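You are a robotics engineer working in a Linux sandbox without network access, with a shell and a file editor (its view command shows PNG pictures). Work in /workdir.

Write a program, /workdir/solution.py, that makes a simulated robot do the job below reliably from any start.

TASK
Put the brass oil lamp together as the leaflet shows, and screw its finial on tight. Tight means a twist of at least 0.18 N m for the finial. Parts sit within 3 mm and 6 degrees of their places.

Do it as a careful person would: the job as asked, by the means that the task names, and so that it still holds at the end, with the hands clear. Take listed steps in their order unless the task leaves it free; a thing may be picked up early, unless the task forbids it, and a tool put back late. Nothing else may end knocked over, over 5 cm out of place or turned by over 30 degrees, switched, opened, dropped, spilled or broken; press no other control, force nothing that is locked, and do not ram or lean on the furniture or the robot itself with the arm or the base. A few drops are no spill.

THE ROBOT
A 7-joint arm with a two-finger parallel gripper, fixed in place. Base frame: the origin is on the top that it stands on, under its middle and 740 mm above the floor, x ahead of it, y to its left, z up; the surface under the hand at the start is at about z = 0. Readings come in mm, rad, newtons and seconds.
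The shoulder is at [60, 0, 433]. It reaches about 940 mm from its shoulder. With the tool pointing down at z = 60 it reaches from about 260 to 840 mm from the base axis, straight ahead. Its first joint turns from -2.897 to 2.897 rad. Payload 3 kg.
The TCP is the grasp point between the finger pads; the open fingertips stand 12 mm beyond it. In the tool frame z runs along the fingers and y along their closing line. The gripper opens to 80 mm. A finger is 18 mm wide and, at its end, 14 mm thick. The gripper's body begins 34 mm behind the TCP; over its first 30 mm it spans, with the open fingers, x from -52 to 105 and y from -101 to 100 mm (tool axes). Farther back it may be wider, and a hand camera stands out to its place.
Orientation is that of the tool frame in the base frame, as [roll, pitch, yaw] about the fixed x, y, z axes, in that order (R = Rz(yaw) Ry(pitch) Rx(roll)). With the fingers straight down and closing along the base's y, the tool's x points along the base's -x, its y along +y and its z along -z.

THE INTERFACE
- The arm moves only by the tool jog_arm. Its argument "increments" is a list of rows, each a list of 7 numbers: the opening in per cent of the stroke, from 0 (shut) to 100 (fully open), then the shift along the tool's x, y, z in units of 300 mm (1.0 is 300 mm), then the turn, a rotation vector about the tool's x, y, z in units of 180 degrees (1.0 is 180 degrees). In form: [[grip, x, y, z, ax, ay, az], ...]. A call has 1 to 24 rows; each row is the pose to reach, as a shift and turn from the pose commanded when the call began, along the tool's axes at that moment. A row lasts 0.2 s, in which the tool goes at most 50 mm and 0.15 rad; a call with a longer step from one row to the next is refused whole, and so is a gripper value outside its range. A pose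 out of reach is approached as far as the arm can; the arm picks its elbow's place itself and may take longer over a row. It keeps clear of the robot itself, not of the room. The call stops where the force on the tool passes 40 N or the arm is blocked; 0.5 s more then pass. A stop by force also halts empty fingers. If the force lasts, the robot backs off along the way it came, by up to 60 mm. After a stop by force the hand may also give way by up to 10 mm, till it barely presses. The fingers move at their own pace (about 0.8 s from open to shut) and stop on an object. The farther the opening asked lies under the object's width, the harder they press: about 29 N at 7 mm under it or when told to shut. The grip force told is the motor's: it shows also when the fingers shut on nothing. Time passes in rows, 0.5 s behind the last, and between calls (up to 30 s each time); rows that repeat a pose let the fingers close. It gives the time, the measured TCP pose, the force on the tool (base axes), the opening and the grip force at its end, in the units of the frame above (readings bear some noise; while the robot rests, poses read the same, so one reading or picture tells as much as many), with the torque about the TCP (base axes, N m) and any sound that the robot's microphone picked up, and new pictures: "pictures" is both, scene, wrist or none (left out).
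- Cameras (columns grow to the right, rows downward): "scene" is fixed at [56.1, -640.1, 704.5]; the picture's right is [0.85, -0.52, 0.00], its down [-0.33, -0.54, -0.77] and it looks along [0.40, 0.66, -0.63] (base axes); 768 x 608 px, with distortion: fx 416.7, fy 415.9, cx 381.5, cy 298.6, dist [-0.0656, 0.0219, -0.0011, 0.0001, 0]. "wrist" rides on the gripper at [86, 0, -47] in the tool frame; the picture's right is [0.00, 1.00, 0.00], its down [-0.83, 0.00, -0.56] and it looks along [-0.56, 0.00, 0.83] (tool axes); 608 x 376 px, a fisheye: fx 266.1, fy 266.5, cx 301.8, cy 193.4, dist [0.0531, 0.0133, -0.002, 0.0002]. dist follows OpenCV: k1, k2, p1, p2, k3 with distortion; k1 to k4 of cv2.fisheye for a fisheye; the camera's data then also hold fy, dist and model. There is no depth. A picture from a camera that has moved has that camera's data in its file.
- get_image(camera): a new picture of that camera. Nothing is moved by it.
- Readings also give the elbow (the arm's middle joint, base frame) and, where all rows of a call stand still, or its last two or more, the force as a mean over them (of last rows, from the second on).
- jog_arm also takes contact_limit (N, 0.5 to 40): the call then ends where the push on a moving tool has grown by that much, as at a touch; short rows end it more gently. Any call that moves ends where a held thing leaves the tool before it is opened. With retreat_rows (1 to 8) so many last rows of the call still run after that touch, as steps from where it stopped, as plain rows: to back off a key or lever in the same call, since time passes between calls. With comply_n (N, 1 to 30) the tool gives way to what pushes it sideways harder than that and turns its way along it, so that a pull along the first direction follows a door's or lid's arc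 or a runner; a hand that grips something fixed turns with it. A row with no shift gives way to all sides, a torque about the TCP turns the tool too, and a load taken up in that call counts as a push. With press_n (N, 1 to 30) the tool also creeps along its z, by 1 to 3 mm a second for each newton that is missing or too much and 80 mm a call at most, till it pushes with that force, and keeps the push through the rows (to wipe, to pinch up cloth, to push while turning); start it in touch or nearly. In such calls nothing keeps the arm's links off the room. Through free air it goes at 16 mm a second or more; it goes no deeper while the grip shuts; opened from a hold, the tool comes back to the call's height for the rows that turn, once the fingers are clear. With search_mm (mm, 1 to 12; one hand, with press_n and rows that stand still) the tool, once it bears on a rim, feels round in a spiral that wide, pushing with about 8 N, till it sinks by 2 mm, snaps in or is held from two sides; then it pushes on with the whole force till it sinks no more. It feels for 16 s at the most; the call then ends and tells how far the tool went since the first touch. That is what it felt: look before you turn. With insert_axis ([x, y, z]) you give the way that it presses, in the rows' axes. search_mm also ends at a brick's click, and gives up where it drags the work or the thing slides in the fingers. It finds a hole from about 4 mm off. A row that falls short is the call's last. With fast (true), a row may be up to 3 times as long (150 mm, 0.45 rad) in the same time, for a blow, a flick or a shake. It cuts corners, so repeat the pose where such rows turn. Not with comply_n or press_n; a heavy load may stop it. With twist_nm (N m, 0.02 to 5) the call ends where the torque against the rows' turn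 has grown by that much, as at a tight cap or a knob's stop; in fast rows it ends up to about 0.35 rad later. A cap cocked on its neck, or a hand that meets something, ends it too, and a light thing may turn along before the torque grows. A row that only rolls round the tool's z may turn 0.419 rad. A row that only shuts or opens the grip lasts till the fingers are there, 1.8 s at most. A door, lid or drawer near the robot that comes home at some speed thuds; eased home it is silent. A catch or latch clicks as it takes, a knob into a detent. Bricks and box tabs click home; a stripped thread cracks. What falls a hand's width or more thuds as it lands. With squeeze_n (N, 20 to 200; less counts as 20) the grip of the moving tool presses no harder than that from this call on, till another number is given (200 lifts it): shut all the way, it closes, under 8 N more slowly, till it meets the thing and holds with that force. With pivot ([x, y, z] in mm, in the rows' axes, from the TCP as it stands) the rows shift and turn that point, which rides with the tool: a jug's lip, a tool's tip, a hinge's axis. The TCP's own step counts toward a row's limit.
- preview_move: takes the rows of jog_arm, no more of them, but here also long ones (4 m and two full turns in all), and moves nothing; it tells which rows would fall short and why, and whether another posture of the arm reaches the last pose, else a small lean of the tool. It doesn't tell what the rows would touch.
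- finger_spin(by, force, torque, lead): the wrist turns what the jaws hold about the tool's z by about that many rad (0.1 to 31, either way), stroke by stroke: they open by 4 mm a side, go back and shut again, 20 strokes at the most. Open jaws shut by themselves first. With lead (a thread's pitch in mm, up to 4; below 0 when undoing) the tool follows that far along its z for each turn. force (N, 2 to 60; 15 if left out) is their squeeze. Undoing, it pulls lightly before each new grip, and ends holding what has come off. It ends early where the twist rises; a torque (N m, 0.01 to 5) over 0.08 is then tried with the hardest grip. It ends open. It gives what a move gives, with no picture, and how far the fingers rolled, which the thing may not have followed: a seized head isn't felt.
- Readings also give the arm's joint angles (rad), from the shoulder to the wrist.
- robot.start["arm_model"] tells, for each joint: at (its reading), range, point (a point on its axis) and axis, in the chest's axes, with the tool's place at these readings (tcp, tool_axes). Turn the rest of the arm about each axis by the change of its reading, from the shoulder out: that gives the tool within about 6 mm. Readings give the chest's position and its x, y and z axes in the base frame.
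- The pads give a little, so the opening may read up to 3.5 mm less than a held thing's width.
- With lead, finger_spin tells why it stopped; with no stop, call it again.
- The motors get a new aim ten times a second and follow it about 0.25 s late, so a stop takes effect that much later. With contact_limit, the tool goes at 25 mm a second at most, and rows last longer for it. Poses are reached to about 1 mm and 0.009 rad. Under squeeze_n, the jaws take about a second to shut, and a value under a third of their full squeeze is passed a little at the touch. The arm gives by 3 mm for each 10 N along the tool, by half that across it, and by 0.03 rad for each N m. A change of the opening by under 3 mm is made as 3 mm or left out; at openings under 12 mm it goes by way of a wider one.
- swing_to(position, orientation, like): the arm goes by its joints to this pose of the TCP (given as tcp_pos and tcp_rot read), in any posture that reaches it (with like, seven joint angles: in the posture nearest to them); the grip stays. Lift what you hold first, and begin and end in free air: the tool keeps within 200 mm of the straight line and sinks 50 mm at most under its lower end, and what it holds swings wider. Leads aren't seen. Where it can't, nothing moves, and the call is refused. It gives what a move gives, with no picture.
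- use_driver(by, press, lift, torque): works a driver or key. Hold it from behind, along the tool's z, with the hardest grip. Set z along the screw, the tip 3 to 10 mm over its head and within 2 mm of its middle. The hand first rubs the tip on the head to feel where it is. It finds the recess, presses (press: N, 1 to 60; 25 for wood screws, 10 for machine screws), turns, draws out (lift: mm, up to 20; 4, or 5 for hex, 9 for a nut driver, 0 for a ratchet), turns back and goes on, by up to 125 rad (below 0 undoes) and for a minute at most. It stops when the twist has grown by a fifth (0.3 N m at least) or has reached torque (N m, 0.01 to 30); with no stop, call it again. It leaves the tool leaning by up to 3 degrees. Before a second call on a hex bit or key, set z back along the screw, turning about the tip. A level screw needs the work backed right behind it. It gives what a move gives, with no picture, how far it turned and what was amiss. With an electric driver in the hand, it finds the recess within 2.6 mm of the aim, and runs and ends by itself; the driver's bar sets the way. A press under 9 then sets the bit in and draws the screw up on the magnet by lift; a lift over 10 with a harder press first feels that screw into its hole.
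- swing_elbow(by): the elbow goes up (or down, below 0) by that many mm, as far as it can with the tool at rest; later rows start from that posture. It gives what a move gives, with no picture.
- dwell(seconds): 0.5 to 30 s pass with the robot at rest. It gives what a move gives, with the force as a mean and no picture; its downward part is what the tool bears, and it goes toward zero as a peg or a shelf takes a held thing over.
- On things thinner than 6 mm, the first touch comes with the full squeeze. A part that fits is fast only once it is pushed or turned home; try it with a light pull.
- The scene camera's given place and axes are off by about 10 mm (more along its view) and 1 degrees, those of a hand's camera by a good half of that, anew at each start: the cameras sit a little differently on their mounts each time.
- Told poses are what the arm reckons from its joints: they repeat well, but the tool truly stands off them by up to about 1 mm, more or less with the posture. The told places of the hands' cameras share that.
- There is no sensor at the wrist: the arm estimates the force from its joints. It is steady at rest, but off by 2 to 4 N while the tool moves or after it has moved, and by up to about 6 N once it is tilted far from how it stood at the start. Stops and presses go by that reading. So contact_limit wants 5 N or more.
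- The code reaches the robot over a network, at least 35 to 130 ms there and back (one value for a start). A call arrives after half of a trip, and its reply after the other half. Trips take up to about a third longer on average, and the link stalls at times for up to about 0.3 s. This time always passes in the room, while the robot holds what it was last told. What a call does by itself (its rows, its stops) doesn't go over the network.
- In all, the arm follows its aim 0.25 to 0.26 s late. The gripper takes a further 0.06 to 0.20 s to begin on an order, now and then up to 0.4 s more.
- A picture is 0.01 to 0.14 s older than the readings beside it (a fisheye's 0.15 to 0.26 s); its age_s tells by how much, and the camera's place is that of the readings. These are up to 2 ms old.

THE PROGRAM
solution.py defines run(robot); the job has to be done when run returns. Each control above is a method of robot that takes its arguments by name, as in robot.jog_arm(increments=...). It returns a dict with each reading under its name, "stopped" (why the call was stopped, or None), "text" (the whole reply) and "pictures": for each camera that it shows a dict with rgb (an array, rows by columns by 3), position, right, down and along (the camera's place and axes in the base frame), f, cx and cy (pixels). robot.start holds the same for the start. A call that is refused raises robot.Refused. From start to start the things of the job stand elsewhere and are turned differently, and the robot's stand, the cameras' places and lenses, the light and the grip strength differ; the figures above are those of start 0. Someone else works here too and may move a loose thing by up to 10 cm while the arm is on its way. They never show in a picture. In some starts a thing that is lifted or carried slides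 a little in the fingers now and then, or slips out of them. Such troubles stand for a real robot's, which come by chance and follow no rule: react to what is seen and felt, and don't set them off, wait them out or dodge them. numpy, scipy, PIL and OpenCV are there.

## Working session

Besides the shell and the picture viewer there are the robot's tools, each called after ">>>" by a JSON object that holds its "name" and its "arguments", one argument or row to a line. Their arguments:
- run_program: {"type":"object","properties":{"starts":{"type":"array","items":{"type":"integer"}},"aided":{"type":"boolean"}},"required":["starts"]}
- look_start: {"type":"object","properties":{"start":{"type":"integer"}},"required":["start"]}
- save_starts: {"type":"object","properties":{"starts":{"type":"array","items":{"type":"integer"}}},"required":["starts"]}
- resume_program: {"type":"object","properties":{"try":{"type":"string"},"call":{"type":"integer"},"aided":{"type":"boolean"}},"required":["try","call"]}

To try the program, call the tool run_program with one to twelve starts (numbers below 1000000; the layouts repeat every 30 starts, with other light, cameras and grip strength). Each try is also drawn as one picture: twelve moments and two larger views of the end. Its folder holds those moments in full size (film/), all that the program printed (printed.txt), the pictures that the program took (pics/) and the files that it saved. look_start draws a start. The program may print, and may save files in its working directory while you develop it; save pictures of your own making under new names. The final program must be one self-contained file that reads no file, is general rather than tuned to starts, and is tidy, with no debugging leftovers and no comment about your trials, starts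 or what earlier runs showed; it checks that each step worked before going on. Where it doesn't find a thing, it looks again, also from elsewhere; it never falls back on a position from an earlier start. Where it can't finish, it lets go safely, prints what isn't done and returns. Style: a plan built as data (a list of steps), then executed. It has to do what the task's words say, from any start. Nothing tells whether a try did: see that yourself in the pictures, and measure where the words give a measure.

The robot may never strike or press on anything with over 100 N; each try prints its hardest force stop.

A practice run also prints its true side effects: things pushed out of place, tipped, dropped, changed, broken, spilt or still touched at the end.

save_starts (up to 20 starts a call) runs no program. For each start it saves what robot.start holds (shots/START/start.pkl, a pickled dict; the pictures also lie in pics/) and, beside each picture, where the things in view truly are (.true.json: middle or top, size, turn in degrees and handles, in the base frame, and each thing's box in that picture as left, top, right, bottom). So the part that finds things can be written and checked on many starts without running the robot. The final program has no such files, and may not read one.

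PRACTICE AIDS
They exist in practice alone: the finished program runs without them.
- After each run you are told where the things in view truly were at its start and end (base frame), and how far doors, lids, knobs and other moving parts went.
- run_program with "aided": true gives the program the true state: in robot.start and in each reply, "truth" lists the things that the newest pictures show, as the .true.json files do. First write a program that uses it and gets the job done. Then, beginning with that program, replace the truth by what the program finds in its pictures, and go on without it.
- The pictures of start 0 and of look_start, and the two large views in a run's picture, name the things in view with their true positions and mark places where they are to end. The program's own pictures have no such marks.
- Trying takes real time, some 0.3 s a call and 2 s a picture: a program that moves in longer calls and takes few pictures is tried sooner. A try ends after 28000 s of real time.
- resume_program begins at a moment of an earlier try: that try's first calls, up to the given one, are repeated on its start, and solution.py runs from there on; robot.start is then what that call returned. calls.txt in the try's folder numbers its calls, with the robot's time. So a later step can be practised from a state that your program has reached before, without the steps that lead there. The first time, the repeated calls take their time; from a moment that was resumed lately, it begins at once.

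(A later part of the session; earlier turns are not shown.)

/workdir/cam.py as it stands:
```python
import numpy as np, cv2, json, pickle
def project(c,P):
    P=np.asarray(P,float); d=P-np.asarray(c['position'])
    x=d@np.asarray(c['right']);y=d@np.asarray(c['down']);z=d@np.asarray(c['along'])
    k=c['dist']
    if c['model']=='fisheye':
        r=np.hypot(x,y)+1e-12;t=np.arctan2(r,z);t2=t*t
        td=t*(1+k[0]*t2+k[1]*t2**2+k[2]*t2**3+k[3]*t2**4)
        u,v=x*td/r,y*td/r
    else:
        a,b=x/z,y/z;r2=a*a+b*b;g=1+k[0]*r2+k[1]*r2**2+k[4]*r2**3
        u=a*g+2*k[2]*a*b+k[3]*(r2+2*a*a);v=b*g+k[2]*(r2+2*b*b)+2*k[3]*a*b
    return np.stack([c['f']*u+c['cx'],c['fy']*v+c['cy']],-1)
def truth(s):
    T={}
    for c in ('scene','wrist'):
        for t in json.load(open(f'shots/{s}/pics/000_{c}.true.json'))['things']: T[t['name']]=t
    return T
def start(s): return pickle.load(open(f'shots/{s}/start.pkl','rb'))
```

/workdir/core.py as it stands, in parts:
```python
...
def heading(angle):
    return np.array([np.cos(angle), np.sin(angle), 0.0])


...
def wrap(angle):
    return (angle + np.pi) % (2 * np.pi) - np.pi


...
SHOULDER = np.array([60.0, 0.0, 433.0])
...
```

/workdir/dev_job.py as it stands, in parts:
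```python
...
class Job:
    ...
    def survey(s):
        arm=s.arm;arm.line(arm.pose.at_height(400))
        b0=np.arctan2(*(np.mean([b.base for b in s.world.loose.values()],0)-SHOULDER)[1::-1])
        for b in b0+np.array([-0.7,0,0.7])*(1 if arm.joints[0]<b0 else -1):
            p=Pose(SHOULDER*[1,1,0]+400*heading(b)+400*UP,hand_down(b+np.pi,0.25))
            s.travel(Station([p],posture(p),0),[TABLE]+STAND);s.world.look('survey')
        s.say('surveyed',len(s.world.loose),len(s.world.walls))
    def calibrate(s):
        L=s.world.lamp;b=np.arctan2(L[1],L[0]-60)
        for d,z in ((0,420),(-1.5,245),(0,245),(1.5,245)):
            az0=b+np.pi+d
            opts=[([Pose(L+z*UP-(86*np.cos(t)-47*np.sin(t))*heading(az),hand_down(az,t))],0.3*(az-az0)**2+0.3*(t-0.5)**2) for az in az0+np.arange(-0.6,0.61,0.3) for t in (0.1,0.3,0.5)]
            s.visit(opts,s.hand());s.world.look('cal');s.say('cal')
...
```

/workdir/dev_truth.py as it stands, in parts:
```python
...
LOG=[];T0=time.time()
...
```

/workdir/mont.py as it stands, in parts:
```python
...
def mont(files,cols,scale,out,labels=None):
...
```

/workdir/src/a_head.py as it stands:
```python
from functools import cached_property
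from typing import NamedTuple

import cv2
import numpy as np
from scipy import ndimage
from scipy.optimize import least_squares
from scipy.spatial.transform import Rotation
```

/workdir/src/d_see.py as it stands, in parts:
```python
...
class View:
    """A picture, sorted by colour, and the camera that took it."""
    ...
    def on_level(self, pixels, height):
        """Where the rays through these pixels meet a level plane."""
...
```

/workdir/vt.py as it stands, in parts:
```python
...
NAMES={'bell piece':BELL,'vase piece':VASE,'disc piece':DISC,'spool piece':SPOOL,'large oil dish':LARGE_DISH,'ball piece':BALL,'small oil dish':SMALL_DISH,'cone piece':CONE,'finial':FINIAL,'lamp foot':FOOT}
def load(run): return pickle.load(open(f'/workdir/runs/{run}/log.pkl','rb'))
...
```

```bash
cd /workdir && cat dev_truth.py dev_job.py vt.py tmp/prof.py tmp/show.py
```

```text
import pickle, time
NAMES={'bell piece':BELL,'vase piece':VASE,'disc piece':DISC,'spool piece':SPOOL,'large oil dish':LARGE_DISH,'ball piece':BALL,'small oil dish':SMALL_DISH,'cone piece':CONE,'finial':FINIAL}
LOG=[];T0=time.time()
class World:
    def __init__(s,arm):
        s.arm=arm;s.loose={};s.lamp=None;s.walls=[];s.stacked=[];s.raw={};s.axes={};s.note(arm.reply['truth'])
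    def note(s,truth):
        for t in truth:
            c=np.array(t['centre']);a=np.radians(t['yaw']);s.raw[t['name']]=t
            if t['name']=='lamp foot': s.lamp=c*[1,1,0]
            elif t['name']=='leaflet':
                f=a-np.pi/2;e=c+96.5*heading(f);s.walls=leaflet_blocks(e[0],e[1],f)
            elif t['name'] in NAMES:
                p=NAMES[t['name']];ax=UP if t['tilt']<30 else s.axes.setdefault(p,heading(a))
                b=Body(p,c-ax*p.height/2,ax)
                if t['tilt']<30 and b.base[2]<3: b=Body(p,c*[1,1,0])
                if c[2]<40: s.loose[p]=b
                else: s.loose.pop(p,None)
    def look(s,tag):
        if time.time()-T0>1500: raise GiveUp('wall time')
        s.arm.picture();r=s.arm.reply;LOG.append((tag,r));s.note(r['truth'])
    def tell(s,part): return [(t['centre'],t['tilt']) for n,t in s.raw.items() if NAMES.get(n) is part]
    def obstacles(s,without=None):
        o=[TABLE]+STAND+s.walls+[q for p,b in s.loose.items() if p is not without for q in b.posts(3.0)]
        if without is not FOOT:
            o+=Body(FOOT,s.lamp).posts(5.0)+[Post(s.lamp[:2],40,22,3.0),Post(s.lamp[:2],5,ROD_TOP,10.0)]
            o+=[q for p in s.stacked for q in Body(p,s.lamp+seat_of(p)*UP).posts(8.0)]
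        return o


AZIMUTHS = np.radians(np.arange(0, 360, 10))
LEANS = (0.72, 0.85)


def grip_pose(body, azimuth, tilt):
    height = body.part.toe + 12 * np.cos(tilt) + 9 * abs(np.sin(tilt))
    back = max(0.0, 12 * np.sin(tilt) - 9 * np.cos(tilt))
    return Pose(body.base + height * UP - back * heading(azimuth), hand_down(azimuth, tilt))


def backed(pose, distance):
    return pose.shifted(-distance * pose.R[:, 2])


def approaches(grips):
    return [([g.shifted(120 * way), g.shifted(40 * way), g], cost + extra) for g, cost in grips
            for way, extra in ((-g.R[:, 2], 0.0), (UP, 0.01))]


def upright_at(held, R, base):
    """The tool's pose, turned about as R, in which the held part stands upright at base."""
    R = spin(np.cross(R @ held.axis, UP)) @ R
    return Pose(base - R @ held.base, R)


def rod_room(held):
    lengths = np.arange(0, 150.0)
    x, _, z = (held.base + lengths[:, None] * held.axis).T
    return lengths[np.argmax(((z < -31) & (x < 24)) | (z < 0.38 * x - 88) | (x > 70))]


class Job:
    def __init__(s,robot):
        s.arm=Arm(robot);s.world=World(s.arm);s.held=None
    def say(s,*x):
        r=s.arm.reply
        print(*x,'| t',r['time'],'q',np.round(r['joint angles'],1),'gap',r['finger_gap'],r['stopped'] or '',r.get('heard') or '')
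    def hand(s): return hand_spheres(s.arm.gap,s.held)
    def check_hold(s):
        if s.held is not None and s.arm.gap<s.held.part.width-8:
            s.say('LOST',s.held.part.name,s.arm.pose.p);s.held=None;raise Failure('it slipped out')
    def swing_over(s,q):
        arm=s.arm
        s.say('SWING')
        up=raised(arm.joints,HIGH)
        arm.line(arm.pose.at_height(HIGH) if up is None else tool_pose(up),25)
        if arm.pose.p[2]<HIGH-40: arm.line(arm.pose.at_height(HIGH),25)
        if arm.pose.p[2]<HIGH-40: raise Failure('the hand does not get up')
        for v in (arm.joints,q): arm.swing(np.array([v[0],0,v[2],2.0,0,1.14,v[6]]))
    def travel(s,station,obstacles):
        arm=s.arm
        for attempt in range(2):
            if attempt or abs(arm.joints[2]-station.q[2])>1.2: s.swing_over(station.q)
            path=route(arm.joints,station.q,s.hand(),obstacles)
            arrived=arm.follow(paced([arm.pose]+[tool_pose(q) for q in path[1:-1]]+station.poses[:1],40 if s.held is None else 20))
            s.check_hold()
            if not arrived: s.say('NOT ARRIVED',arm.pose.p,station.poses[0].p)
            if arrived: return
        raise Failure('the arm does not get there')
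    def visit(s,options,hand,without=None):
        found=stations(options,hand,s.world.obstacles(without),s.arm.joints)
        print('  options',len(found),[float(round(f.cost,2)) for f in found[:3]])
        for station in found[:12:3]:
            s.travel(station,s.world.obstacles())
            if len(station.poses)==1 or s.arm.reaches(station.poses[1:]): return station
            s.say('UNREACHABLE')
        raise Failure('no way of reaching it')
    def survey(s):
        arm=s.arm;arm.line(arm.pose.at_height(400))
        b0=np.arctan2(*(np.mean([b.base for b in s.world.loose.values()],0)-SHOULDER)[1::-1])
        for b in b0+np.array([-0.7,0,0.7])*(1 if arm.joints[0]<b0 else -1):
            p=Pose(SHOULDER*[1,1,0]+400*heading(b)+400*UP,hand_down(b+np.pi,0.25))
            s.travel(Station([p],posture(p),0),[TABLE]+STAND);s.world.look('survey')
        s.say('surveyed',len(s.world.loose),len(s.world.walls))
    def calibrate(s):
        L=s.world.lamp;b=np.arctan2(L[1],L[0]-60)
        for d,z in ((0,420),(-1.5,245),(0,245),(1.5,245)):
            az0=b+np.pi+d
            opts=[([Pose(L+z*UP-(86*np.cos(t)-47*np.sin(t))*heading(az),hand_down(az,t))],0.3*(az-az0)**2+0.3*(t-0.5)**2) for az in az0+np.arange(-0.6,0.61,0.3) for t in (0.1,0.3,0.5)]
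            s.visit(opts,s.hand());s.world.look('cal');s.say('cal')
    def take(s,part,grips):
        arm=s.arm
        for attempt in range(3):
            body=s.world.loose[part];opening=part.width+(12 if part.width<2*part.radius else 16)
            arm.opening=opening
            st=s.visit(approaches(grips(body)),hand_spheres(opening),part)
            s.world.look('look '+part.name)
            if np.linalg.norm(s.world.loose[part].middle-body.middle)<8: break
            s.say('MOVED')
        arm.line(st.poses[1]);s.world.look('pre '+part.name)
        if np.linalg.norm(s.world.loose[part].middle-body.middle)>8: s.say('MOVED LATE');raise Failure('moved')
        if not arm.line(st.poses[2],5,contact_limit=8): s.say('STOP at grip',arm.pose.p-st.poses[2].p)
        if part in (LARGE_DISH,SMALL_DISH) and PROBE:
            g=arm.pose;arm.line(g.shifted(-10*UP),0.5,contact_limit=5);s.say('PROBE',part.name,arm.pose.p[2]-g.p[2]+part.toe,arm.reply['contact_force']);arm.line(g)
        s.world.look('at '+part.name)
        arm.set_opening(0,squeeze_n=60)
        s.held=body.seen_from(arm.pose);s.say('shut',part.name,'tilt %.2f'%np.arcsin(arm.pose.R[2,0]),(arm.pose.p-st.poses[2].p).round(1));s.check_hold();s.world.loose.pop(part)
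        s.world.look('shut '+part.name);s.world.loose.pop(part,None)
        arm.follow(paced([arm.pose,st.poses[1].shifted(0.6*(st.poses[1].p-st.poses[2].p))],10));s.check_hold()
        s.world.look('lift '+part.name);s.say('lifted',s.world.tell(part),s.held.carried_by(arm.pose).middle.round(1))
    def thread(s,part):
        arm=s.arm
        s.take(part,lambda body:[(grip_pose(body,az,t),0.5*(t-LEANS[0])) for az in AZIMUTHS for t in LEANS])
        tilt=np.arcsin(arm.pose.R[2,0]);L=s.world.lamp
        low=max(seat_of(part)+0.5,ROD_TOP-rod_room(s.held))
        def poses(az):
            R=hand_down(az,tilt);over=upright_at(s.held,R,L+(ROD_TOP+22)*UP)
            return [over.shifted(-33*heading(az)),over,upright_at(s.held,R,L+low*UP)]
        st=s.visit([(poses(az),0) for az in AZIMUTHS],s.hand(),FOOT)
        s.world.look('sight '+part.name);s.say('sight',s.world.tell(part),s.held.carried_by(arm.pose).middle.round(1))
        t=[t for n,t in s.world.raw.items() if NAMES.get(n) is part][0]
        dz=t['centre'][2]-s.held.carried_by(arm.pose).middle[2]
        if abs(dz)>2: s.say('SLID',dz);s.held=s.held._replace(base=s.held.base+dz*s.held.axis)
        low=max(seat_of(part)+0.5,ROD_TOP-rod_room(s.held))
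        R=st.poses[1].R;L=s.world.lamp
        arm.line(upright_at(s.held,R,L+(ROD_TOP+22)*UP),10);arm.line(upright_at(s.held,R,L+(ROD_TOP+4)*UP),10);s.check_hold()
        s.world.look('near '+part.name)
        for d in ([0,0],[1.3,0],[-1.3,0],[0,1.3],[0,-1.3]):
            P=L+[*d,0]
            arm.line(upright_at(s.held,R,P+(ROD_TOP+3)*UP),5)
            ok=arm.line(upright_at(s.held,R,P+(ROD_TOP-6)*UP),1.2,contact_limit=6);s.check_hold()
            if ok: break
            s.say('MISS',d,s.held.carried_by(arm.pose).base-L)
        else: raise GiveUp('no entry')
        ok=arm.line(upright_at(s.held,R,P+low*UP),5,contact_limit=8)
        s.world.look('in '+part.name);s.say('in',ok,'low',low,s.held.carried_by(arm.pose).base[2].round(1),s.world.tell(part),arm.reply['contact_force'])
        s.held=None;arm.set_opening(part.width+12);s.say('open')
        s.world.stacked.append(part)
        arm.line(arm.pose.at_height(st.poses[0].p[2]),20);arm.line(st.poses[0]);s.world.look('after '+part.name);s.say('after',s.world.tell(part))
    def lying_grips(s,body,upright_only=False):
        az=np.arctan2(body.axis[1],body.axis[0]);p=(body.base+14*body.axis)*[1,1,0]
        G=[(Pose(p+4*body.axis+17*UP,hand_down(a,t)),c) for a,t,c in ((az,-0.52,0),(az+np.pi,0.9,0),(az,-0.4,0.1),(az+np.pi,0.75,0.1))]
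        if not upright_only: G+=[(Pose(p+17*UP,hand_down(a,t)),0.6) for a in (az,az+np.pi) for t in (-0.45,-0.2,0,0.25,0.5,0.75)]
        return G
    def stand_finial(s):
        arm=s.arm;part=FINIAL
        for attempt in range(3):
            if s.world.loose[part].axis[2]>0.9: return
            s.take(part,s.lying_grips)
            tilt=np.arcsin(arm.pose.R[2,0])
            ends=[t for t in (0.93,-0.55) if (hand_down(0,t)@s.held.axis)[2]>np.cos(0.3)]
            tilt=ends[0] if ends else tilt
            pts=s.held.points()
            opts=[]
            here=arm.pose.p;L=s.world.lamp
            for r in (380,460,540):
                for b in np.arctan2(L[1],L[0]-60)+np.arange(-1,1.01,0.2):
                    spot=SHOULDER*[1,1,0]+r*heading(b)
                    if room_left(np.array([[*spot[:2],30,45],[*spot[:2],100,110]]),s.world.obstacles()[1:])<0: continue
                    if min(np.linalg.norm(spot[:2]-o) for o in s.origins)>110: continue
                    for az in AZIMUTHS[::3]:
                        R=hand_down(az,tilt)
                        down=Pose(spot-(R@s.held.middle)*[1,1,0]+(1.5-(pts@R.T)[:,2].min())*UP,R)
                        c=np.linalg.norm(spot-here)/3000
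                        if not ends:
                            f=stations(approaches(s.lying_grips(s.held.carried_by(down),True))[:4:2],hand_spheres(43),s.world.obstacles(),arm.joints)
                            if not f: continue
                            c+=f[0].cost
                        opts.append(([down.shifted(50*UP),backed(down,60),down],c))
            st=s.visit(opts,s.hand())
            s.world.look('turned finial');s.say('turned',tilt,s.world.tell(part))
            down=st.poses[2]
            arm.line(down.shifted(4*UP),10);ok=arm.line(down.shifted(-2.5*UP),0.8,contact_limit=5)
            s.world.look('set finial');s.say('set',ok,arm.pose.p-down.p,s.world.tell(part),arm.reply['contact_force'])
            s.world.axes[part]=unit(s.held.carried_by(arm.pose).axis*[1,1,0])
            s.held=None;arm.set_opening(45);arm.line(backed(down,60),10);s.world.look('stood finial');s.say('stood',s.world.tell(part))
    def screw(s):
        arm=s.arm;part=FINIAL
        s.take(part,lambda body:[(grip_pose(body,az,0),0) for az in AZIMUTHS])
        L=s.world.lamp
        st=s.visit([([upright_at(s.held,hand_down(az),L+z*UP) for z in (ROD_TOP+30,196)],0) for az in AZIMUTHS],s.hand(),FOOT)
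        s.world.look('sight finial');R=st.poses[0].R
        arm.line(upright_at(s.held,R,L+(ROD_TOP+3)*UP),10);s.world.look('near finial')
        ok=arm.line(upright_at(s.held,R,L+195*UP),0.8,contact_limit=6)
        s.world.look('in finial');s.say('on thread',ok,s.held.carried_by(arm.pose).base-L,s.world.tell(part),arm.reply['contact_force'])
        for k in range(3):
            r=arm.call('finger_spin',by=20,lead=1.0,force=15,torque=0.3);print(r['text'])
            arm.opening=arm.gap;s.world.look('spun finial');s.say('spun',s.world.tell(part),s.world.raw['finial'],s.world.raw['lamp foot']['yaw'])
            if 'twist' in r['text'] or 'tight' in r['text']: break
        s.held=None;arm.set_opening(45);arm.line(arm.pose.shifted(80*UP))

PROBE=False
def run(robot):
    j=Job(robot)
    try:
        if robot.start['time']>0:
            j.world.axes={}
            L=pickle.load(open('/workdir/runs/012_start13/log.pkl','rb'))
            for k,(t,r) in enumerate(L):
                j.world.note(r['truth'])
                if k==2: j.origins=[b.base[:2] for b in j.world.loose.values()]
            j.world.stacked=STACK;j.arm.opening=j.arm.gap;j.world.look('x')
        else:
          j.survey();j.origins=[b.base[:2] for b in j.world.loose.values()];j.calibrate()
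          for part in STACK:
            for attempt in range(3):
                try: j.thread(part);break
                except Failure as e:
                    print('FAILURE',e)
                    if j.held is not None: raise
                    j.arm.opening=60;j.arm.line(backed(j.arm.pose,60));j.world.look('lost');print(j.world.tell(part))
                    if part not in j.world.loose or j.world.loose[part].axis[2]<0.9: raise
        j.stand_finial();j.screw()
    except (Failure,GiveUp) as e: print('END',e)
    finally: pickle.dump(LOG,open('log.pkl','wb'))
from core import *
import pickle
from mont import mont
NAMES={'bell piece':BELL,'vase piece':VASE,'disc piece':DISC,'spool piece':SPOOL,'large oil dish':LARGE_DISH,'ball piece':BALL,'small oil dish':SMALL_DISH,'cone piece':CONE,'finial':FINIAL,'lamp foot':FOOT}
def load(run): return pickle.load(open(f'/workdir/runs/{run}/log.pkl','rb'))
def tool(r): return Pose(np.array(r['tcp_pos'],float),Rotation.from_euler('xyz',r['tcp_rot']).as_matrix())
def view(r): v=View(r['pictures']['wrist'],tool(r),r['finger_gap']);v.rgb=r['pictures']['wrist']['rgb'];return v
def told_mount(v): return Pose(v.tool.R.T@(v.camera.p-v.tool.p),v.tool.R.T@v.camera.R)
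def draw(v,k=2,bodies=(),pts=(),box=None,edges=True):
    im=v.rgb[...,::-1].copy();im[~v.unhidden]=im[~v.unhidden]*0.7+np.array([60,0,0])
    x0=y0=0
    if box is not None:
        x0,y0,x1,y1=[int(b) for b in box];im=cv2.copyMakeBorder(im,300,300,300,300,0)[y0+300:y1+300,x0+300:x1+300]
    im=cv2.resize(im,None,fx=k,fy=k,interpolation=cv2.INTER_CUBIC)
    f=lambda p:tuple(int(round(c)) for c in (np.array(p)-[x0,y0]+0.5)*k-0.5)
    if edges:
      for b in v.blobs:
        for p,t in zip(b.edge,b.on_table): cv2.circle(im,f(p),0 if k<4 else 1,(0,0,255) if t else (255,0,255),-1)
    for b in bodies:
        if b is None: continue
        for ring in v.project(b.rings(40)): cv2.polylines(im,[np.array([f(p) for p in ring])],True,(255,255,0),1)
    for p in pts:
        if p is not None: cv2.drawMarker(im,f(p),(0,255,0),0,8)
    return im
import sys;sys.path.insert(0,'/workdir')
from vt import *
from cam import truth
import time
# templates: numbers are fixed, lists are free
TPL={
FOOT:[(0,60),([5],60),([12],[52]),(32,[20])],
BELL:[(0,20),([7],20),([13],[11.5]),(18,[11])],
VASE:[(0,[11]),([7],18),([13],18),([23],[11]),(30,[11])],
DISC:[(0,23),([8],23),(12,[6])],
SPOOL:[(0,12),([3],12),([5],[8.5]),([19],[8.5]),([21],12),(24,12)],
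LARGE_DISH:[(0,[22]),([11],52),([13],52),(13.5,11),(26,11)],
BALL:[(0,[9.5]),([7],15),([13],15),(20,[9.5])],
SMALL_DISH:[(0,[18]),([8],36),([10],36),(11,11),(22,11)],
CONE:[(0,[10]),([6],15),(12,15)],
FINIAL:[(0,[10]),([4],[10]),([7],13.5),([19],13.5),([37],[2]),(44,[0.8])]}
slots=[(p,i,j) for p,t in TPL.items() for i,v in enumerate(t) for j in (0,1) if isinstance(v[j],list)]
for p,t in TPL.items(): p.outline=np.array([[v[0] if isinstance(v,list) else v for v in vv] for vv in t],float)
x_prof=np.array([p.outline[i,j] for p,i,j in slots])
inst=[];obs=[];views=[]
def add(runs,mi,s,tags):
    seen={}
    T=truth(s)
    for run in runs:
      for tag,r in load(run):
        if not tags(tag): continue
        v=view(r);v.mi=mi;views.append(v)
        for t in (r.get('truth') or T.values()):
            p=NAMES.get(t['name'])
            if p is None or t['name'] not in T or np.abs(np.array(t['centre'])-T[t['name']]['centre']).max()>0.5: continue
            if p is FINIAL and t['yaw']!=T['finial']['yaw']: continue
            c=np.array(t['centre'])
            if np.linalg.norm(c*[1,1,0]-v.camera.p)>480: continue
            if p not in seen: seen[p]=len(inst);inst.append((p,c,np.radians(t['yaw'])))
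            obs.append((v,seen[p]))
add(['012_start13','013_start13'],0,13,lambda t:t.split()[0] in('survey','cal','look','pre','at','x'))
add(['005_start12','007_start12'],1,12,lambda t:t and t.split()[0] not in('hand','shut','lift','hover','near','in','open','after') and t!='small')
M0=told_mount(views[0]);print(M0,len(views),len(obs))
def body(k,d):
    p,c,a=inst[k]
    if p is FINIAL: ax=heading(a+d[2]/20);return Body(p,np.array([c[0]+d[0],c[1]+d[1],13.5])-22*ax,ax)
    return Body(p,np.array([c[0]+d[0],c[1]+d[1],0]))
ni=len(inst);n0=12+3*ni
def mounts(x): return [Pose(M0.p+x[6*m:6*m+3],M0.R@spin(x[6*m+3:6*m+6]/200)) for m in (0,1)]
def setx(x):
    M=mounts(x)
    for v in views: v.mount_at(M[v.mi])
    for (p,i,j),val in zip(slots,x[n0:]): p.outline[i,j]=val
x=np.r_[np.zeros(n0),x_prof]
for it,gate in enumerate((14,6,3,2,1.5)):
    setx(x);sel=[]
    for v,k in obs:
        if it: v.__dict__.pop('unhidden',None);v.__dict__.pop('blobs',None)
    for v,k in obs:
        b=body(k,x[12+3*k:15+3*k])
        if not v.blobs or not v.shows(b.middle): continue
        E=np.vstack([bl.edge[bl.on_table] for bl in v.blobs]);d=outline_distance(v,b,E);E=E[np.abs(d)<gate]
        if len(E)>15: sel.append((v,k,E[::max(1,len(E)//60)]))
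    def res(x,only=None):
        setx(x);return [outline_distance(v,body(k,x[12+3*k:15+3*k]),E) if only is None or only(v,k) else None for v,k,E in sel]
    for gn in range(4):
        r0=res(x);r=np.concatenate(r0);J=np.zeros((len(r),len(x)))
        for q in range(len(x) if it>1 else n0):
            only=(lambda v,k:v.mi==q//6) if q<12 else (lambda v,k:k==(q-12)//3) if q<n0 else (lambda v,k:inst[k][0] is slots[q-n0][0])
            r1=res(x+0.05*np.eye(len(x))[q],only);J[:,q]=np.concatenate([(b-a)/0.05 if b is not None else 0*a for a,b in zip(r0,r1)])
        w=1/(1+(r/(gate/3))**2);A=J.T*w
        reg=np.r_[np.full(n0,0.01),np.full(len(slots),0.3)]
        x=x-np.linalg.solve(A@J+np.diag(reg),A@r+reg*(x-np.r_[np.zeros(n0),x_prof]))
    print(it,len(sel),'med',np.median(np.abs(r)).round(3),'mean',np.average(r,weights=w).round(3),x[:12].round(2))
setx(x)
for p in TPL: print(p.name,[tuple(v) for v in p.outline.round(1).tolist()])
for k in range(ni): print(inst[k][0].name,x[12+3*k:15+3*k].round(1),end='; ')
pickle.dump((mounts(x),{p.name:p.outline for p in TPL}),open('/workdir/tmp/prof.pkl','wb'))
ims=[]
for p in TPL:
    c=[(np.linalg.norm(v.camera.p-body(k,x[12+3*k:]).middle)*abs(unit(v.camera.p-body(k,x[12+3*k:]).middle)[2])**2,n) for n,(v,k,E) in enumerate(sel) if inst[k][0] is p]
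    for _,n in sorted(c)[:2]:
        v,k,E=sel[n];b=body(k,x[12+3*k:15+3*k]);u=v.project(b.middle);w=int(max(p.radius,p.height/2)*1.3/v.mm_per_pixel(b.middle));kk=340/(2*w)
        ims.append(draw(v,kk,[b],box=(u[0]-w,u[1]-w,u[0]+w,u[1]+w)))
mont(ims,5,1,'/workdir/tmp/m.png')
import sys,pickle;sys.path.insert(0,'/workdir')
from mont import mont
L=pickle.load(open(f'/workdir/runs/{sys.argv[1]}/log.pkl','rb'))
sel=eval(sys.argv[2]) if len(sys.argv)>2 else range(len(L))
sel=[i for i in sel if i<len(L)]
mont([L[i][1]['pictures']['wrist']['rgb'][...,::-1].copy() for i in sel],int(sys.argv[3]) if len(sys.argv)>3 else 4,float(sys.argv[4]) if len(sys.argv)>4 else 0.65,'/workdir/tmp/m.png',['%d %s'%(i,L[i][0]) for i in sel])
```

```bash
cd /workdir && ls runs && cat mont.py cam.py && python tmp/show.py 012_start13 'range(0,16)' 4 0.7
```

```text
002_start1
004_start0
005_start12
006_start12
007_start12
008_start12
009_start12
010_start12
011_start12
012_start13
013_start13
014_start13
015_start13
016_start13
017_start13
018_start13
import sys,cv2,numpy as np
def mont(files,cols,scale,out,labels=None):
    ims=[cv2.imread(f) if isinstance(f,str) else f for f in files]
    ims=[cv2.resize(i,None,fx=scale,fy=scale,interpolation=cv2.INTER_AREA if scale<1 else cv2.INTER_CUBIC) if scale!=1 else i.copy() for i in ims]
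    h=max(i.shape[0] for i in ims);w=max(i.shape[1] for i in ims)
    rows=(len(ims)+cols-1)//cols
    M=np.zeros((rows*h,cols*w,3),np.uint8)
    for k,i in enumerate(ims):
        if labels: cv2.putText(i,str(labels[k]),(3,14),0,0.5,(0,0,255),1,cv2.LINE_AA)
        M[k//cols*h:k//cols*h+i.shape[0],k%cols*w:k%cols*w+i.shape[1]]=i
    cv2.imwrite(out,M)
import numpy as np, cv2, json, pickle
def project(c,P):
    P=np.asarray(P,float); d=P-np.asarray(c['position'])
    x=d@np.asarray(c['right']);y=d@np.asarray(c['down']);z=d@np.asarray(c['along'])
    k=c['dist']
    if c['model']=='fisheye':
        r=np.hypot(x,y)+1e-12;t=np.arctan2(r,z);t2=t*t
        td=t*(1+k[0]*t2+k[1]*t2**2+k[2]*t2**3+k[3]*t2**4)
        u,v=x*td/r,y*td/r
    else:
        a,b=x/z,y/z;r2=a*a+b*b;g=1+k[0]*r2+k[1]*r2**2+k[4]*r2**3
        u=a*g+2*k[2]*a*b+k[3]*(r2+2*a*a);v=b*g+k[2]*(r2+2*b*b)+2*k[3]*a*b
    return np.stack([c['f']*u+c['cx'],c['fy']*v+c['cy']],-1)
def truth(s):
    T={}
    for c in ('scene','wrist'):
        for t in json.load(open(f'shots/{s}/pics/000_{c}.true.json'))['things']: T[t['name']]=t
    return T
def start(s): return pickle.load(open(f'shots/{s}/start.pkl','rb'))
```

View /workdir/tmp/m.png

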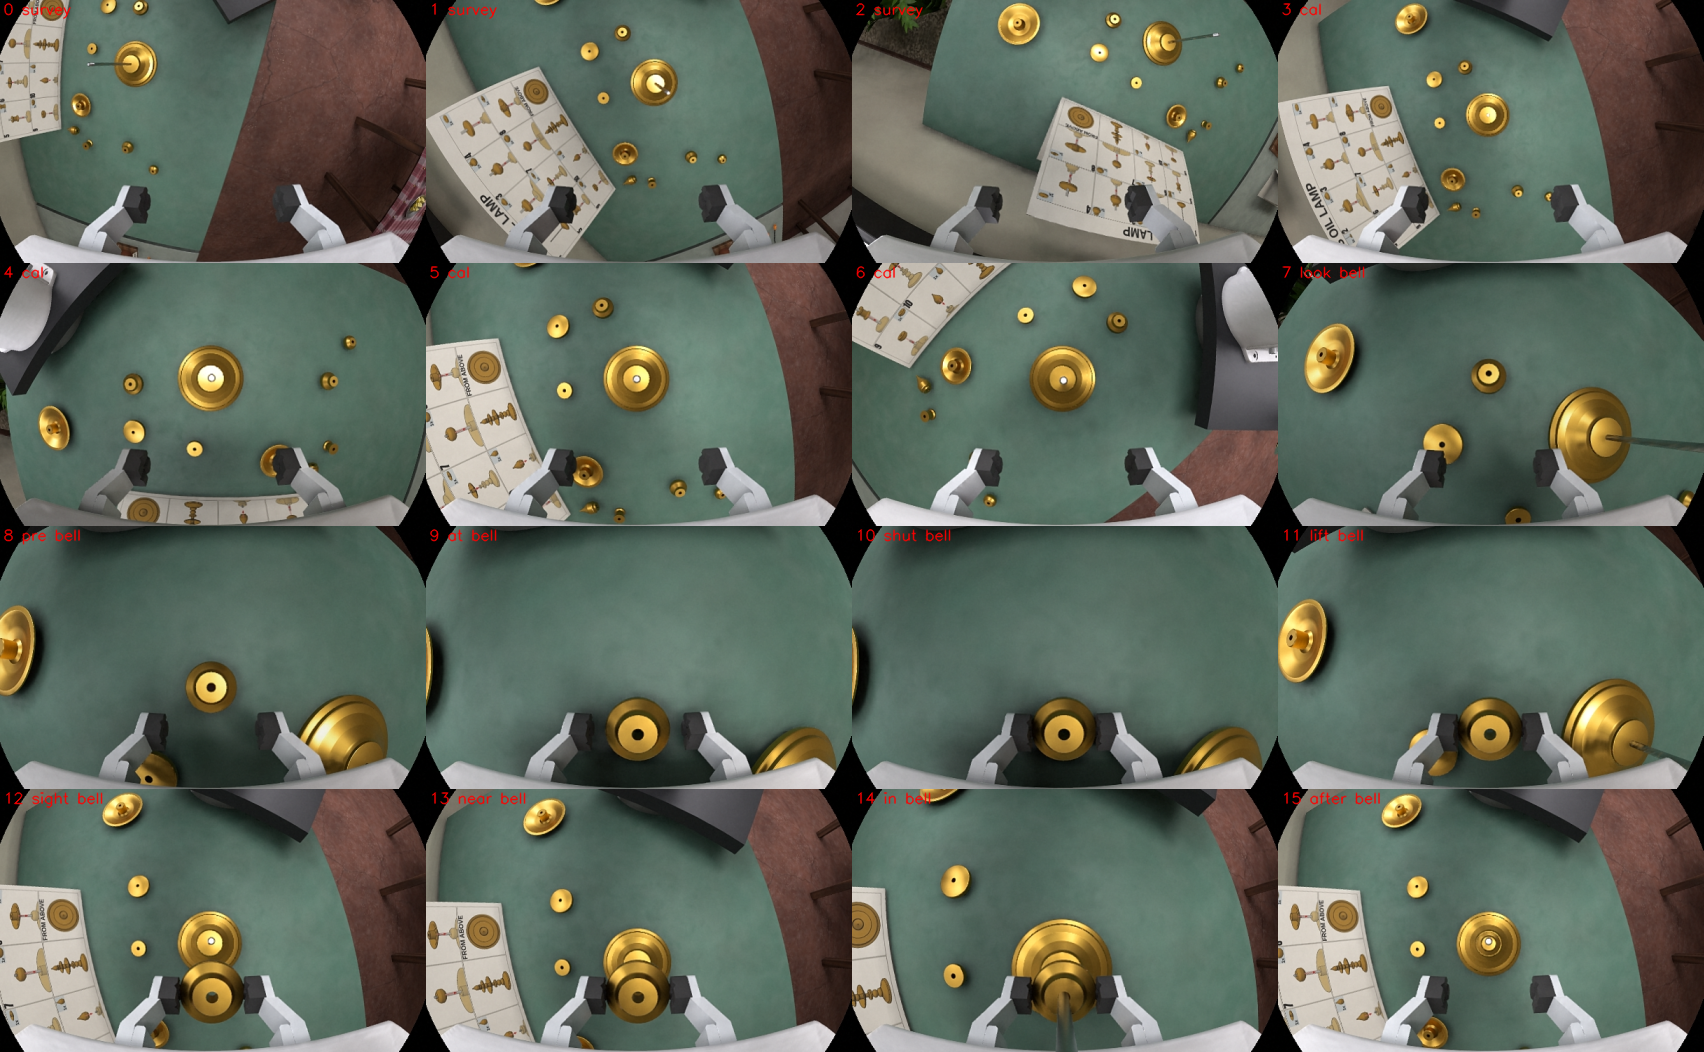

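View /workdir/start0/pics/000_scene.png

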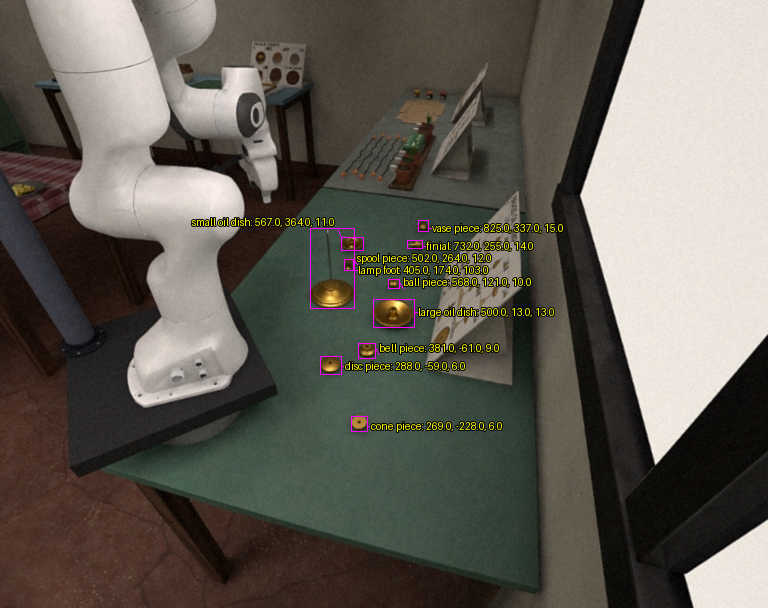

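```bash
cd /workdir && cat > tmp/b0.py <<'E'
import sys;sys.path.insert(0,'/workdir')
from vt import *
from cam import truth,start
for s in range(40):
    r=start(s);T=truth(s);v=View(r['pictures']['scene'])
    P=np.array([v.on_level(b.edge.mean(0),10) for b in v.blobs if b.on_table.mean()>0.6])
    P=P[np.linalg.norm(P[:,:2]-SHOULDER[:2],axis=1)<900]
    tp=np.array([t['centre'] for n,t in T.items() if n in NAMES])
    bb=lambda p:np.arctan2(p[...,1],p[...,0]-60)
    L=T['leaflet'];f=np.radians(L['yaw']-90);e=np.array(L['centre'])+96.5*heading(f)
    print(s,len(P),len(tp),'med %.2f mean %.2f true %.2f'%(bb(np.median(P,0)),bb(P.mean(0)),bb(tp.mean(0))),'range %.2f %.2f'%(bb(tp).min(),bb(tp).max()),'lamp %.2f'%bb(np.array(T['lamp foot']['centre'])),'leaf b %.2f r %.0f f %.2f dist %.0f side %.0f'%(bb(e),np.hypot(e[0]-60,e[1]),wrap(f+np.pi),-e@heading(f),e@heading(f+np.pi/2)),'tcp b %.2f r %.0f'%(bb(np.array(r['tcp_pos'])),np.hypot(r['tcp_pos'][0]-60,r['tcp_pos'][1])),r['tcp_pos'][2])
E
python tmp/b0.py; python - <<'E'
import sys;sys.path.insert(0,'/workdir')
from vt import *
L=load('012_start13')+load('013_start13')+load('014_start13')
S=[(i,t,r) for i,(t,r) in enumerate(L) if t.startswith('sight') or 'finial' in t]
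print([(i,t) for i,t,r in S])
S=[s for s in S if s[1].startswith('sight')]+S[-12:]
mont([r['pictures']['wrist']['rgb'][140:376,182:422,::-1].copy() for i,t,r in S],7,1.0,'tmp/m.png',[t for i,t,r in S])
E
```

```text
[(12, 'sight bell'), (21, 'sight vase'), (30, 'sight disc'), (39, 'sight spool'), (48, 'sight large dish'), (60, 'sight ball'), (69, 'sight small dish'), (78, 'sight cone'), (83, 'look finial'), (84, 'pre finial'), (85, 'at finial'), (86, 'shut finial'), (87, 'lift finial'), (88, 'turned finial'), (89, 'set finial'), (90, 'stood finial'), (91, 'look finial'), (92, 'pre finial'), (93, 'at finial'), (94, 'shut finial'), (95, 'lift finial'), (96, 'turned finial'), (97, 'set finial'), (98, 'stood finial'), (99, 'look finial'), (100, 'pre finial'), (101, 'at finial'), (103, 'look finial'), (104, 'pre finial'), (105, 'at finial'), (106, 'shut finial'), (107, 'lift finial'), (108, 'turned finial'), (109, 'set finial'), (110, 'stood finial'), (111, 'look finial'), (112, 'pre finial'), (113, 'at finial'), (114, 'shut finial'), (115, 'lift finial'), (116, 'turned finial'), (117, 'set finial'), (118, 'stood finial'), (119, 'look finial'), (120, 'pre finial'), (121, 'at finial'), (122, 'shut finial'), (123, 'lift finial'), (124, 'sight finial'), (125, 'near finial'), (126, 'in finial'), (127, 'spun finial'), (128, 'spun finial'), (129, 'spun finial')]Traceback (most recent call last):
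  File "/workdir/tmp/b0.py", line 10, in <module>
    L=T['leaflet'];f=np.radians(L['yaw']-90);e=np.array(L['centre'])+96.5*heading(f)
      ~^^^^^^^^^^^
KeyError: 'leaflet'
```

View /workdir/tmp/m.png

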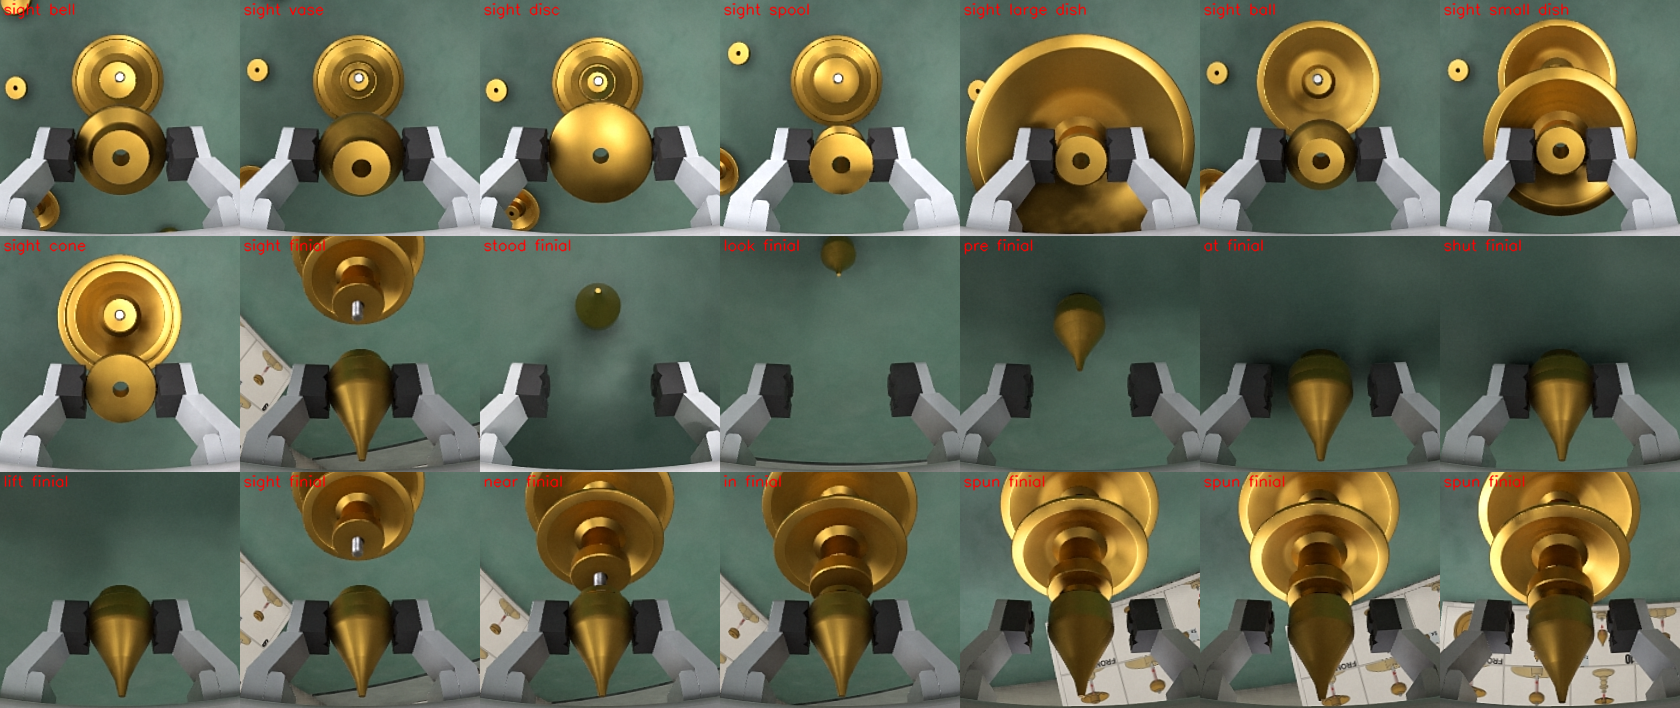

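```bash
cd /workdir && sed -i "s/L=T\['leaflet'\];/L=T.get('leaflet',dict(yaw=0,centre=[0,0,0]));/" tmp/b0.py && python tmp/b0.py; head -c 1500 all_truth.txt
```

```text
0 10 10 med 0.33 mean 0.27 true 0.26 range -0.83 0.62 lamp 0.47 leaf b -2.13 r 114 f 1.57 dist -96 side 0 tcp b 0.96 r 420 260.0
1 10 10 med 0.25 mean 0.35 true 0.36 range 0.06 0.77 lamp 0.35 leaf b 0.80 r 509 f 1.48 dist 399 side 382 tcp b 1.06 r 430 353.2
2 11 10 med 1.05 mean 0.95 true 0.94 range -0.60 1.42 lamp 0.77 leaf b 0.73 r 509 f -0.07 dist 414 side -370 tcp b 0.25 r 502 263.5
3 10 10 med -1.59 mean -1.54 true -1.52 range -2.81 -0.89 lamp -1.29 leaf b -2.02 r 479 f -2.34 dist 413 side -193 tcp b -2.19 r 557 331.6
4 9 10 med -0.63 mean -0.59 true -0.66 range -1.65 -0.20 lamp -0.57 leaf b -1.08 r 513 f -1.55 dist 458 side -294 tcp b -1.17 r 525 289.0
5 10 10 med 0.37 mean 0.34 true 0.36 range 0.03 1.20 lamp 0.49 leaf b -2.13 r 114 f 1.57 dist -96 side 0 tcp b -0.51 r 502 285.7
6 10 10 med 0.05 mean -0.04 true -0.06 range -1.09 0.49 lamp -0.07 leaf b -0.17 r 531 f -0.75 dist 488 side -332 tcp b 0.09 r 423 327.2
7 10 10 med -0.14 mean -0.23 true -0.12 range -1.31 0.59 lamp -0.13 leaf b -0.34 r 454 f -0.80 dist 447 side -248 tcp b 0.32 r 428 255.9
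8 10 10 med 0.38 mean 0.41 true 0.41 range -0.34 0.89 lamp 0.30 leaf b 0.11 r 608 f -0.80 dist 413 side -524 tcp b 0.19 r 409 299.0
9 9 10 med 1.25 mean 1.13 true 1.10 range 0.03 1.41 lamp 1.15 leaf b 0.58 r 462 f 0.10 dist 471 side -205 tcp b 1.09 r 418 266.6
10 10 10 med 0.57 mean 0.58 true 0.56 range 0.13 0.81 lamp 0.78 leaf b -2.13 r 114 f 1.57 dist -96 side 0 tcp b 0.97 r 508 346.8
11 10 10 med 0.30 mean 0.16 true 0.17 range -0.93 0.63 lamp 0.04 leaf b -0.34 r 468 f -0.68 dist 487 side -196 tcp b -0.45 r 493 303.0
12 10 10 med 0.36 mean 0.27 true 0.26 range -1.12 0.86 lamp 0.19 leaf b -0.02 r 554 f -0.84 dist 418 side -449 tcp b -0.08 r 425 305.0
13 10 10 med 0.41 mean 0.42 true 0.33 range -0.83 0.75 lamp 0.46 leaf b -2.13 r 114 f 1.57 dist -96 side 0 tcp b 0.67 r 512 293.3
14 10 10 med 0.22 mean 0.16 true 0.18 range -0.88 0.66 lamp 0.43 leaf b 0.07 r 652 f -0.86 dist 432 side -566 tcp b -0.53 r 498 329.0
15 10 10 med 0.28 mean 0.23 true 0.22 range -0.61 0.60 lamp 0.27 leaf b 0.07 r 605 f -0.73 dist 463 side -477 tcp b 0.13 r 426 286.4
16 10 10 med 0.71 mean 0.64 true 0.62 range 0.04 1.01 lamp 1.01 leaf b 0.18 r 483 f -0.82 dist 300 side -452 tcp b -0.00 r 425 276.4
17 10 10 med 0.14 mean 0.10 true 0.10 range -0.99 0.56 lamp -0.05 leaf b -2.13 r 114 f 1.57 dist -96 side 0 tcp b 0.53 r 507 311.3
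18 10 10 med 0.87 mean 0.85 true 0.86 range -0.07 1.25 lamp 1.25 leaf b -2.13 r 114 f 1.57 dist -96 side 0 tcp b 1.39 r 524 282.0
19 9 10 med 1.30 mean 1.30 true 1.33 range 0.53 1.64 lamp 1.15 leaf b 0.99 r 649 f 0.02 dist 424 side -536 tcp b 1.28 r 377 287.5
20 10 10 med 0.35 mean 0.27 true 0.23 range -0.47 0.64 lamp 0.55 leaf b -2.13 r 114 f 1.57 dist -96 side 0 tcp b 0.90 r 424 329.2
21 10 10 med 0.13 mean 0.12 true 0.19 range -0.63 0.60 lamp 0.44 leaf b -2.13 r 114 f 1.57 dist -96 side 0 tcp b 0.72 r 513 330.9
22 9 10 med 1.36 mean 1.31 true 1.34 range 1.01 1.71 lamp 1.64 leaf b -2.13 r 114 f 1.57 dist -96 side 0 tcp b 1.89 r 452 332.1
23 10 10 med 0.19 mean 0.08 true 0.17 range -0.76 0.77 lamp 0.10 leaf b -0.06 r 518 f -0.73 dist 449 side -364 tcp b 0.05 r 415 302.0
24 9 10 med 1.08 mean 1.10 true 1.18 range 0.01 1.52 lamp 1.23 leaf b 0.80 r 504 f -0.05 dist 393 side -381 tcp b 0.69 r 512 314.1
25 12 10 med 0.15 mean 0.25 true 0.08 range -0.95 0.57 lamp 0.31 leaf b -0.38 r 458 f -0.84 dist 451 side -245 tcp b -0.68 r 439 349.8
26 10 10 med 1.03 mean 1.00 true 0.96 range -0.13 1.61 lamp 1.24 leaf b -2.13 r 114 f 1.57 dist -96 side 0 tcp b 1.83 r 505 273.0
27 11 10 med 0.31 mean 0.15 true 0.15 range -0.97 0.60 lamp 0.01 leaf b -2.13 r 114 f 1.57 dist -96 side 0 tcp b 0.52 r 505 353.4
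28 10 10 med 0.30 mean 0.32 true 0.33 range -0.30 0.62 lamp 0.60 leaf b -2.13 r 114 f 1.57 dist -96 side 0 tcp b 0.79 r 423 321.0
29 10 10 med 0.46 mean 0.43 true 0.47 range -0.18 0.74 lamp 0.32 leaf b -0.01 r 511 f -0.72 dist 435 side -370 tcp b 0.32 r 479 348.8
30 11 10 med 0.38 mean 0.36 true 0.26 range -0.83 0.62 lamp 0.47 leaf b -0.04 r 556 f -0.79 dist 453 side -418 tcp b 0.49 r 507 261.6
31 10 10 med 0.22 mean 0.32 true 0.36 range 0.06 0.77 lamp 0.35 leaf b 0.80 r 509 f 1.48 dist 399 side 382 tcp b 0.81 r 442 336.4
32 10 10 med 1.08 mean 0.97 true 0.94 range -0.60 1.42 lamp 0.77 leaf b -2.13 r 114 f 1.57 dist -96 side 0 tcp b 1.49 r 465 310.6
33 9 10 med -1.50 mean -1.48 true -1.52 range -2.81 -0.89 lamp -1.29 leaf b -2.13 r 114 f 1.57 dist -96 side 0 tcp b -0.79 r 477 269.7
34 10 10 med -0.75 mean -0.66 true -0.66 range -1.65 -0.20 lamp -0.57 leaf b -2.13 r 114 f 1.57 dist -96 side 0 tcp b -0.12 r 426 345.1
35 10 10 med 0.42 mean 0.39 true 0.36 range 0.03 1.20 lamp 0.49 leaf b -2.13 r 114 f 1.57 dist -96 side 0 tcp b -0.10 r 435 290.6
36 10 10 med 0.06 mean -0.03 true -0.06 range -1.09 0.49 lamp -0.07 leaf b -0.17 r 531 f -0.75 dist 488 side -332 tcp b 0.40 r 491 317.9
37 10 10 med -0.02 mean -0.11 true -0.12 range -1.31 0.59 lamp -0.13 leaf b -0.34 r 454 f -0.80 dist 447 side -248 tcp b -0.59 r 413 326.1
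38 10 10 med 0.44 mean 0.47 true 0.41 range -0.34 0.89 lamp 0.30 leaf b 0.11 r 608 f -0.80 dist 413 side -524 tcp b 0.12 r 500 257.3
39 8 10 med 1.04 mean 1.07 true 1.10 range 0.03 1.41 lamp 1.15 leaf b -2.13 r 114 f 1.57 dist -96 side 0 tcp b 1.62 r 549 329.4
0 [301.4, 344.3, 260.0] [-3.14, 0.0, 3.14] [  56.1 -640.1  704.5] [ 0.4037  0.6598 -0.6338] 416.7 266.1
     ball piece [568.0, 121.0, 10.0] [30.0, 30.0, 20.0] 75.0 0 [0.0, 20.0] {}
     bell piece [381.0, -61.0, 9.0] [40.0, 40.0, 18.0] -131.0 0 [0.0, 18.0] {}
     cone piece [269.0, -228.0, 6.0] [30.0, 30.0, 12.0] -83.0 0 [0.0, 12.0] {}
     disc piece [288.0, -59.0, 6.0] [46.0, 46.0, 12.0] -145.0 0 [0.0, 12.0] {}
     finial [732.0, 255.0, 14.0] [27.0, 27.0, 44.0] 158.0 90 [0.0, 27.0] {}
     lamp foot [405.0, 174.0, 103.0] [120.0, 120.0, 207.0] 129.0 0 [0.0, 207.0] {}
     large oil dish [500.0, 13.0, 13.0] [104.0, 104.0, 26.0] -8.0 0 [0.0, 26.0] {}
     small oil dish [567.0, 364.0, 11.0] [72.0, 72.0, 22.0] 63.0 0 [0.0, 22.0] {}
     spool piece [502.0, 264.0, 12.0] [24.0, 24.0, 24.0] -3.0 0 [0.0, 24.0] {}
     vase piece [825.0, 337.0, 15.0] [36.0, 36.0, 30.0] -138.0 0 [0.0, 30.0] {}
1 [270.3, 374.9, 353.2] [3.14, -0.004, 3.14] [ 398.6 -489.6  702.6] [-0.0975  0.6874 -0.7197] 369.8 266.1
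     ball piece [279.0, 108.0, 10.0] [30.0, 30.0, 20.0] 99.0 0 [0.0, 20.0] {}
     bell piece [570.0, 56.0, 9.0] [40.0, 40.0, 18.0] 18.0 0 [0.0, 18.0] {}
     cone piece [710.0, 100.0, 6.0] [30.0, 30.0, 12.0] 33.0 0 [0.0, 12.0] {}
     disc piece [681.0, 38.0, 6.0] [46.0, 46.0, 12.0] 0.0 0 [0.0, 12.0] {}
     finial [204.0, 109.0, 14.0] [27.0, 27.0, 44.0] -128.0 90 [0.0, 27.0] {}
     lamp foot [406.0, 127.0, 103.0] [120.0, 120.0, 207.0] 25.0 0 [0.0, 207.0] {}
     large oil dish [691.0,
```

```bash
cd /workdir && python - <<'E'
s=open('dev_job.py').read()
s=s.replace("b0=np.arctan2(*(np.mean([b.base for b in s.world.loose.values()],0)-SHOULDER)[1::-1])",
"v=View(arm.robot.start['pictures']['scene']);P=np.array([v.on_level(b.edge.mean(0),10) for b in v.blobs if b.on_table.mean()>0.6])-SHOULDER;P=P[np.hypot(*P[:,:2].T)<900];b0=np.arctan2(*P.mean(0)[1::-1])")
s=s[:s.index('PROBE=False')]+'''
def run(robot):
    j=Job(robot);LOG.append(('start',robot.start))
    try: j.survey();j.calibrate()
    except (Failure,GiveUp) as e: print('END',e)
    finally: pickle.dump(LOG,open('log.pkl','wb'))
'''
open('tmp/rec_job.py','w').write(s)
E
cat src/a_head.py src/b_body.py src/c_parts.py src/d_see.py src/e_arm.py dev_truth.py tmp/rec_job.py > solution.py
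```

```text
(no output)
```

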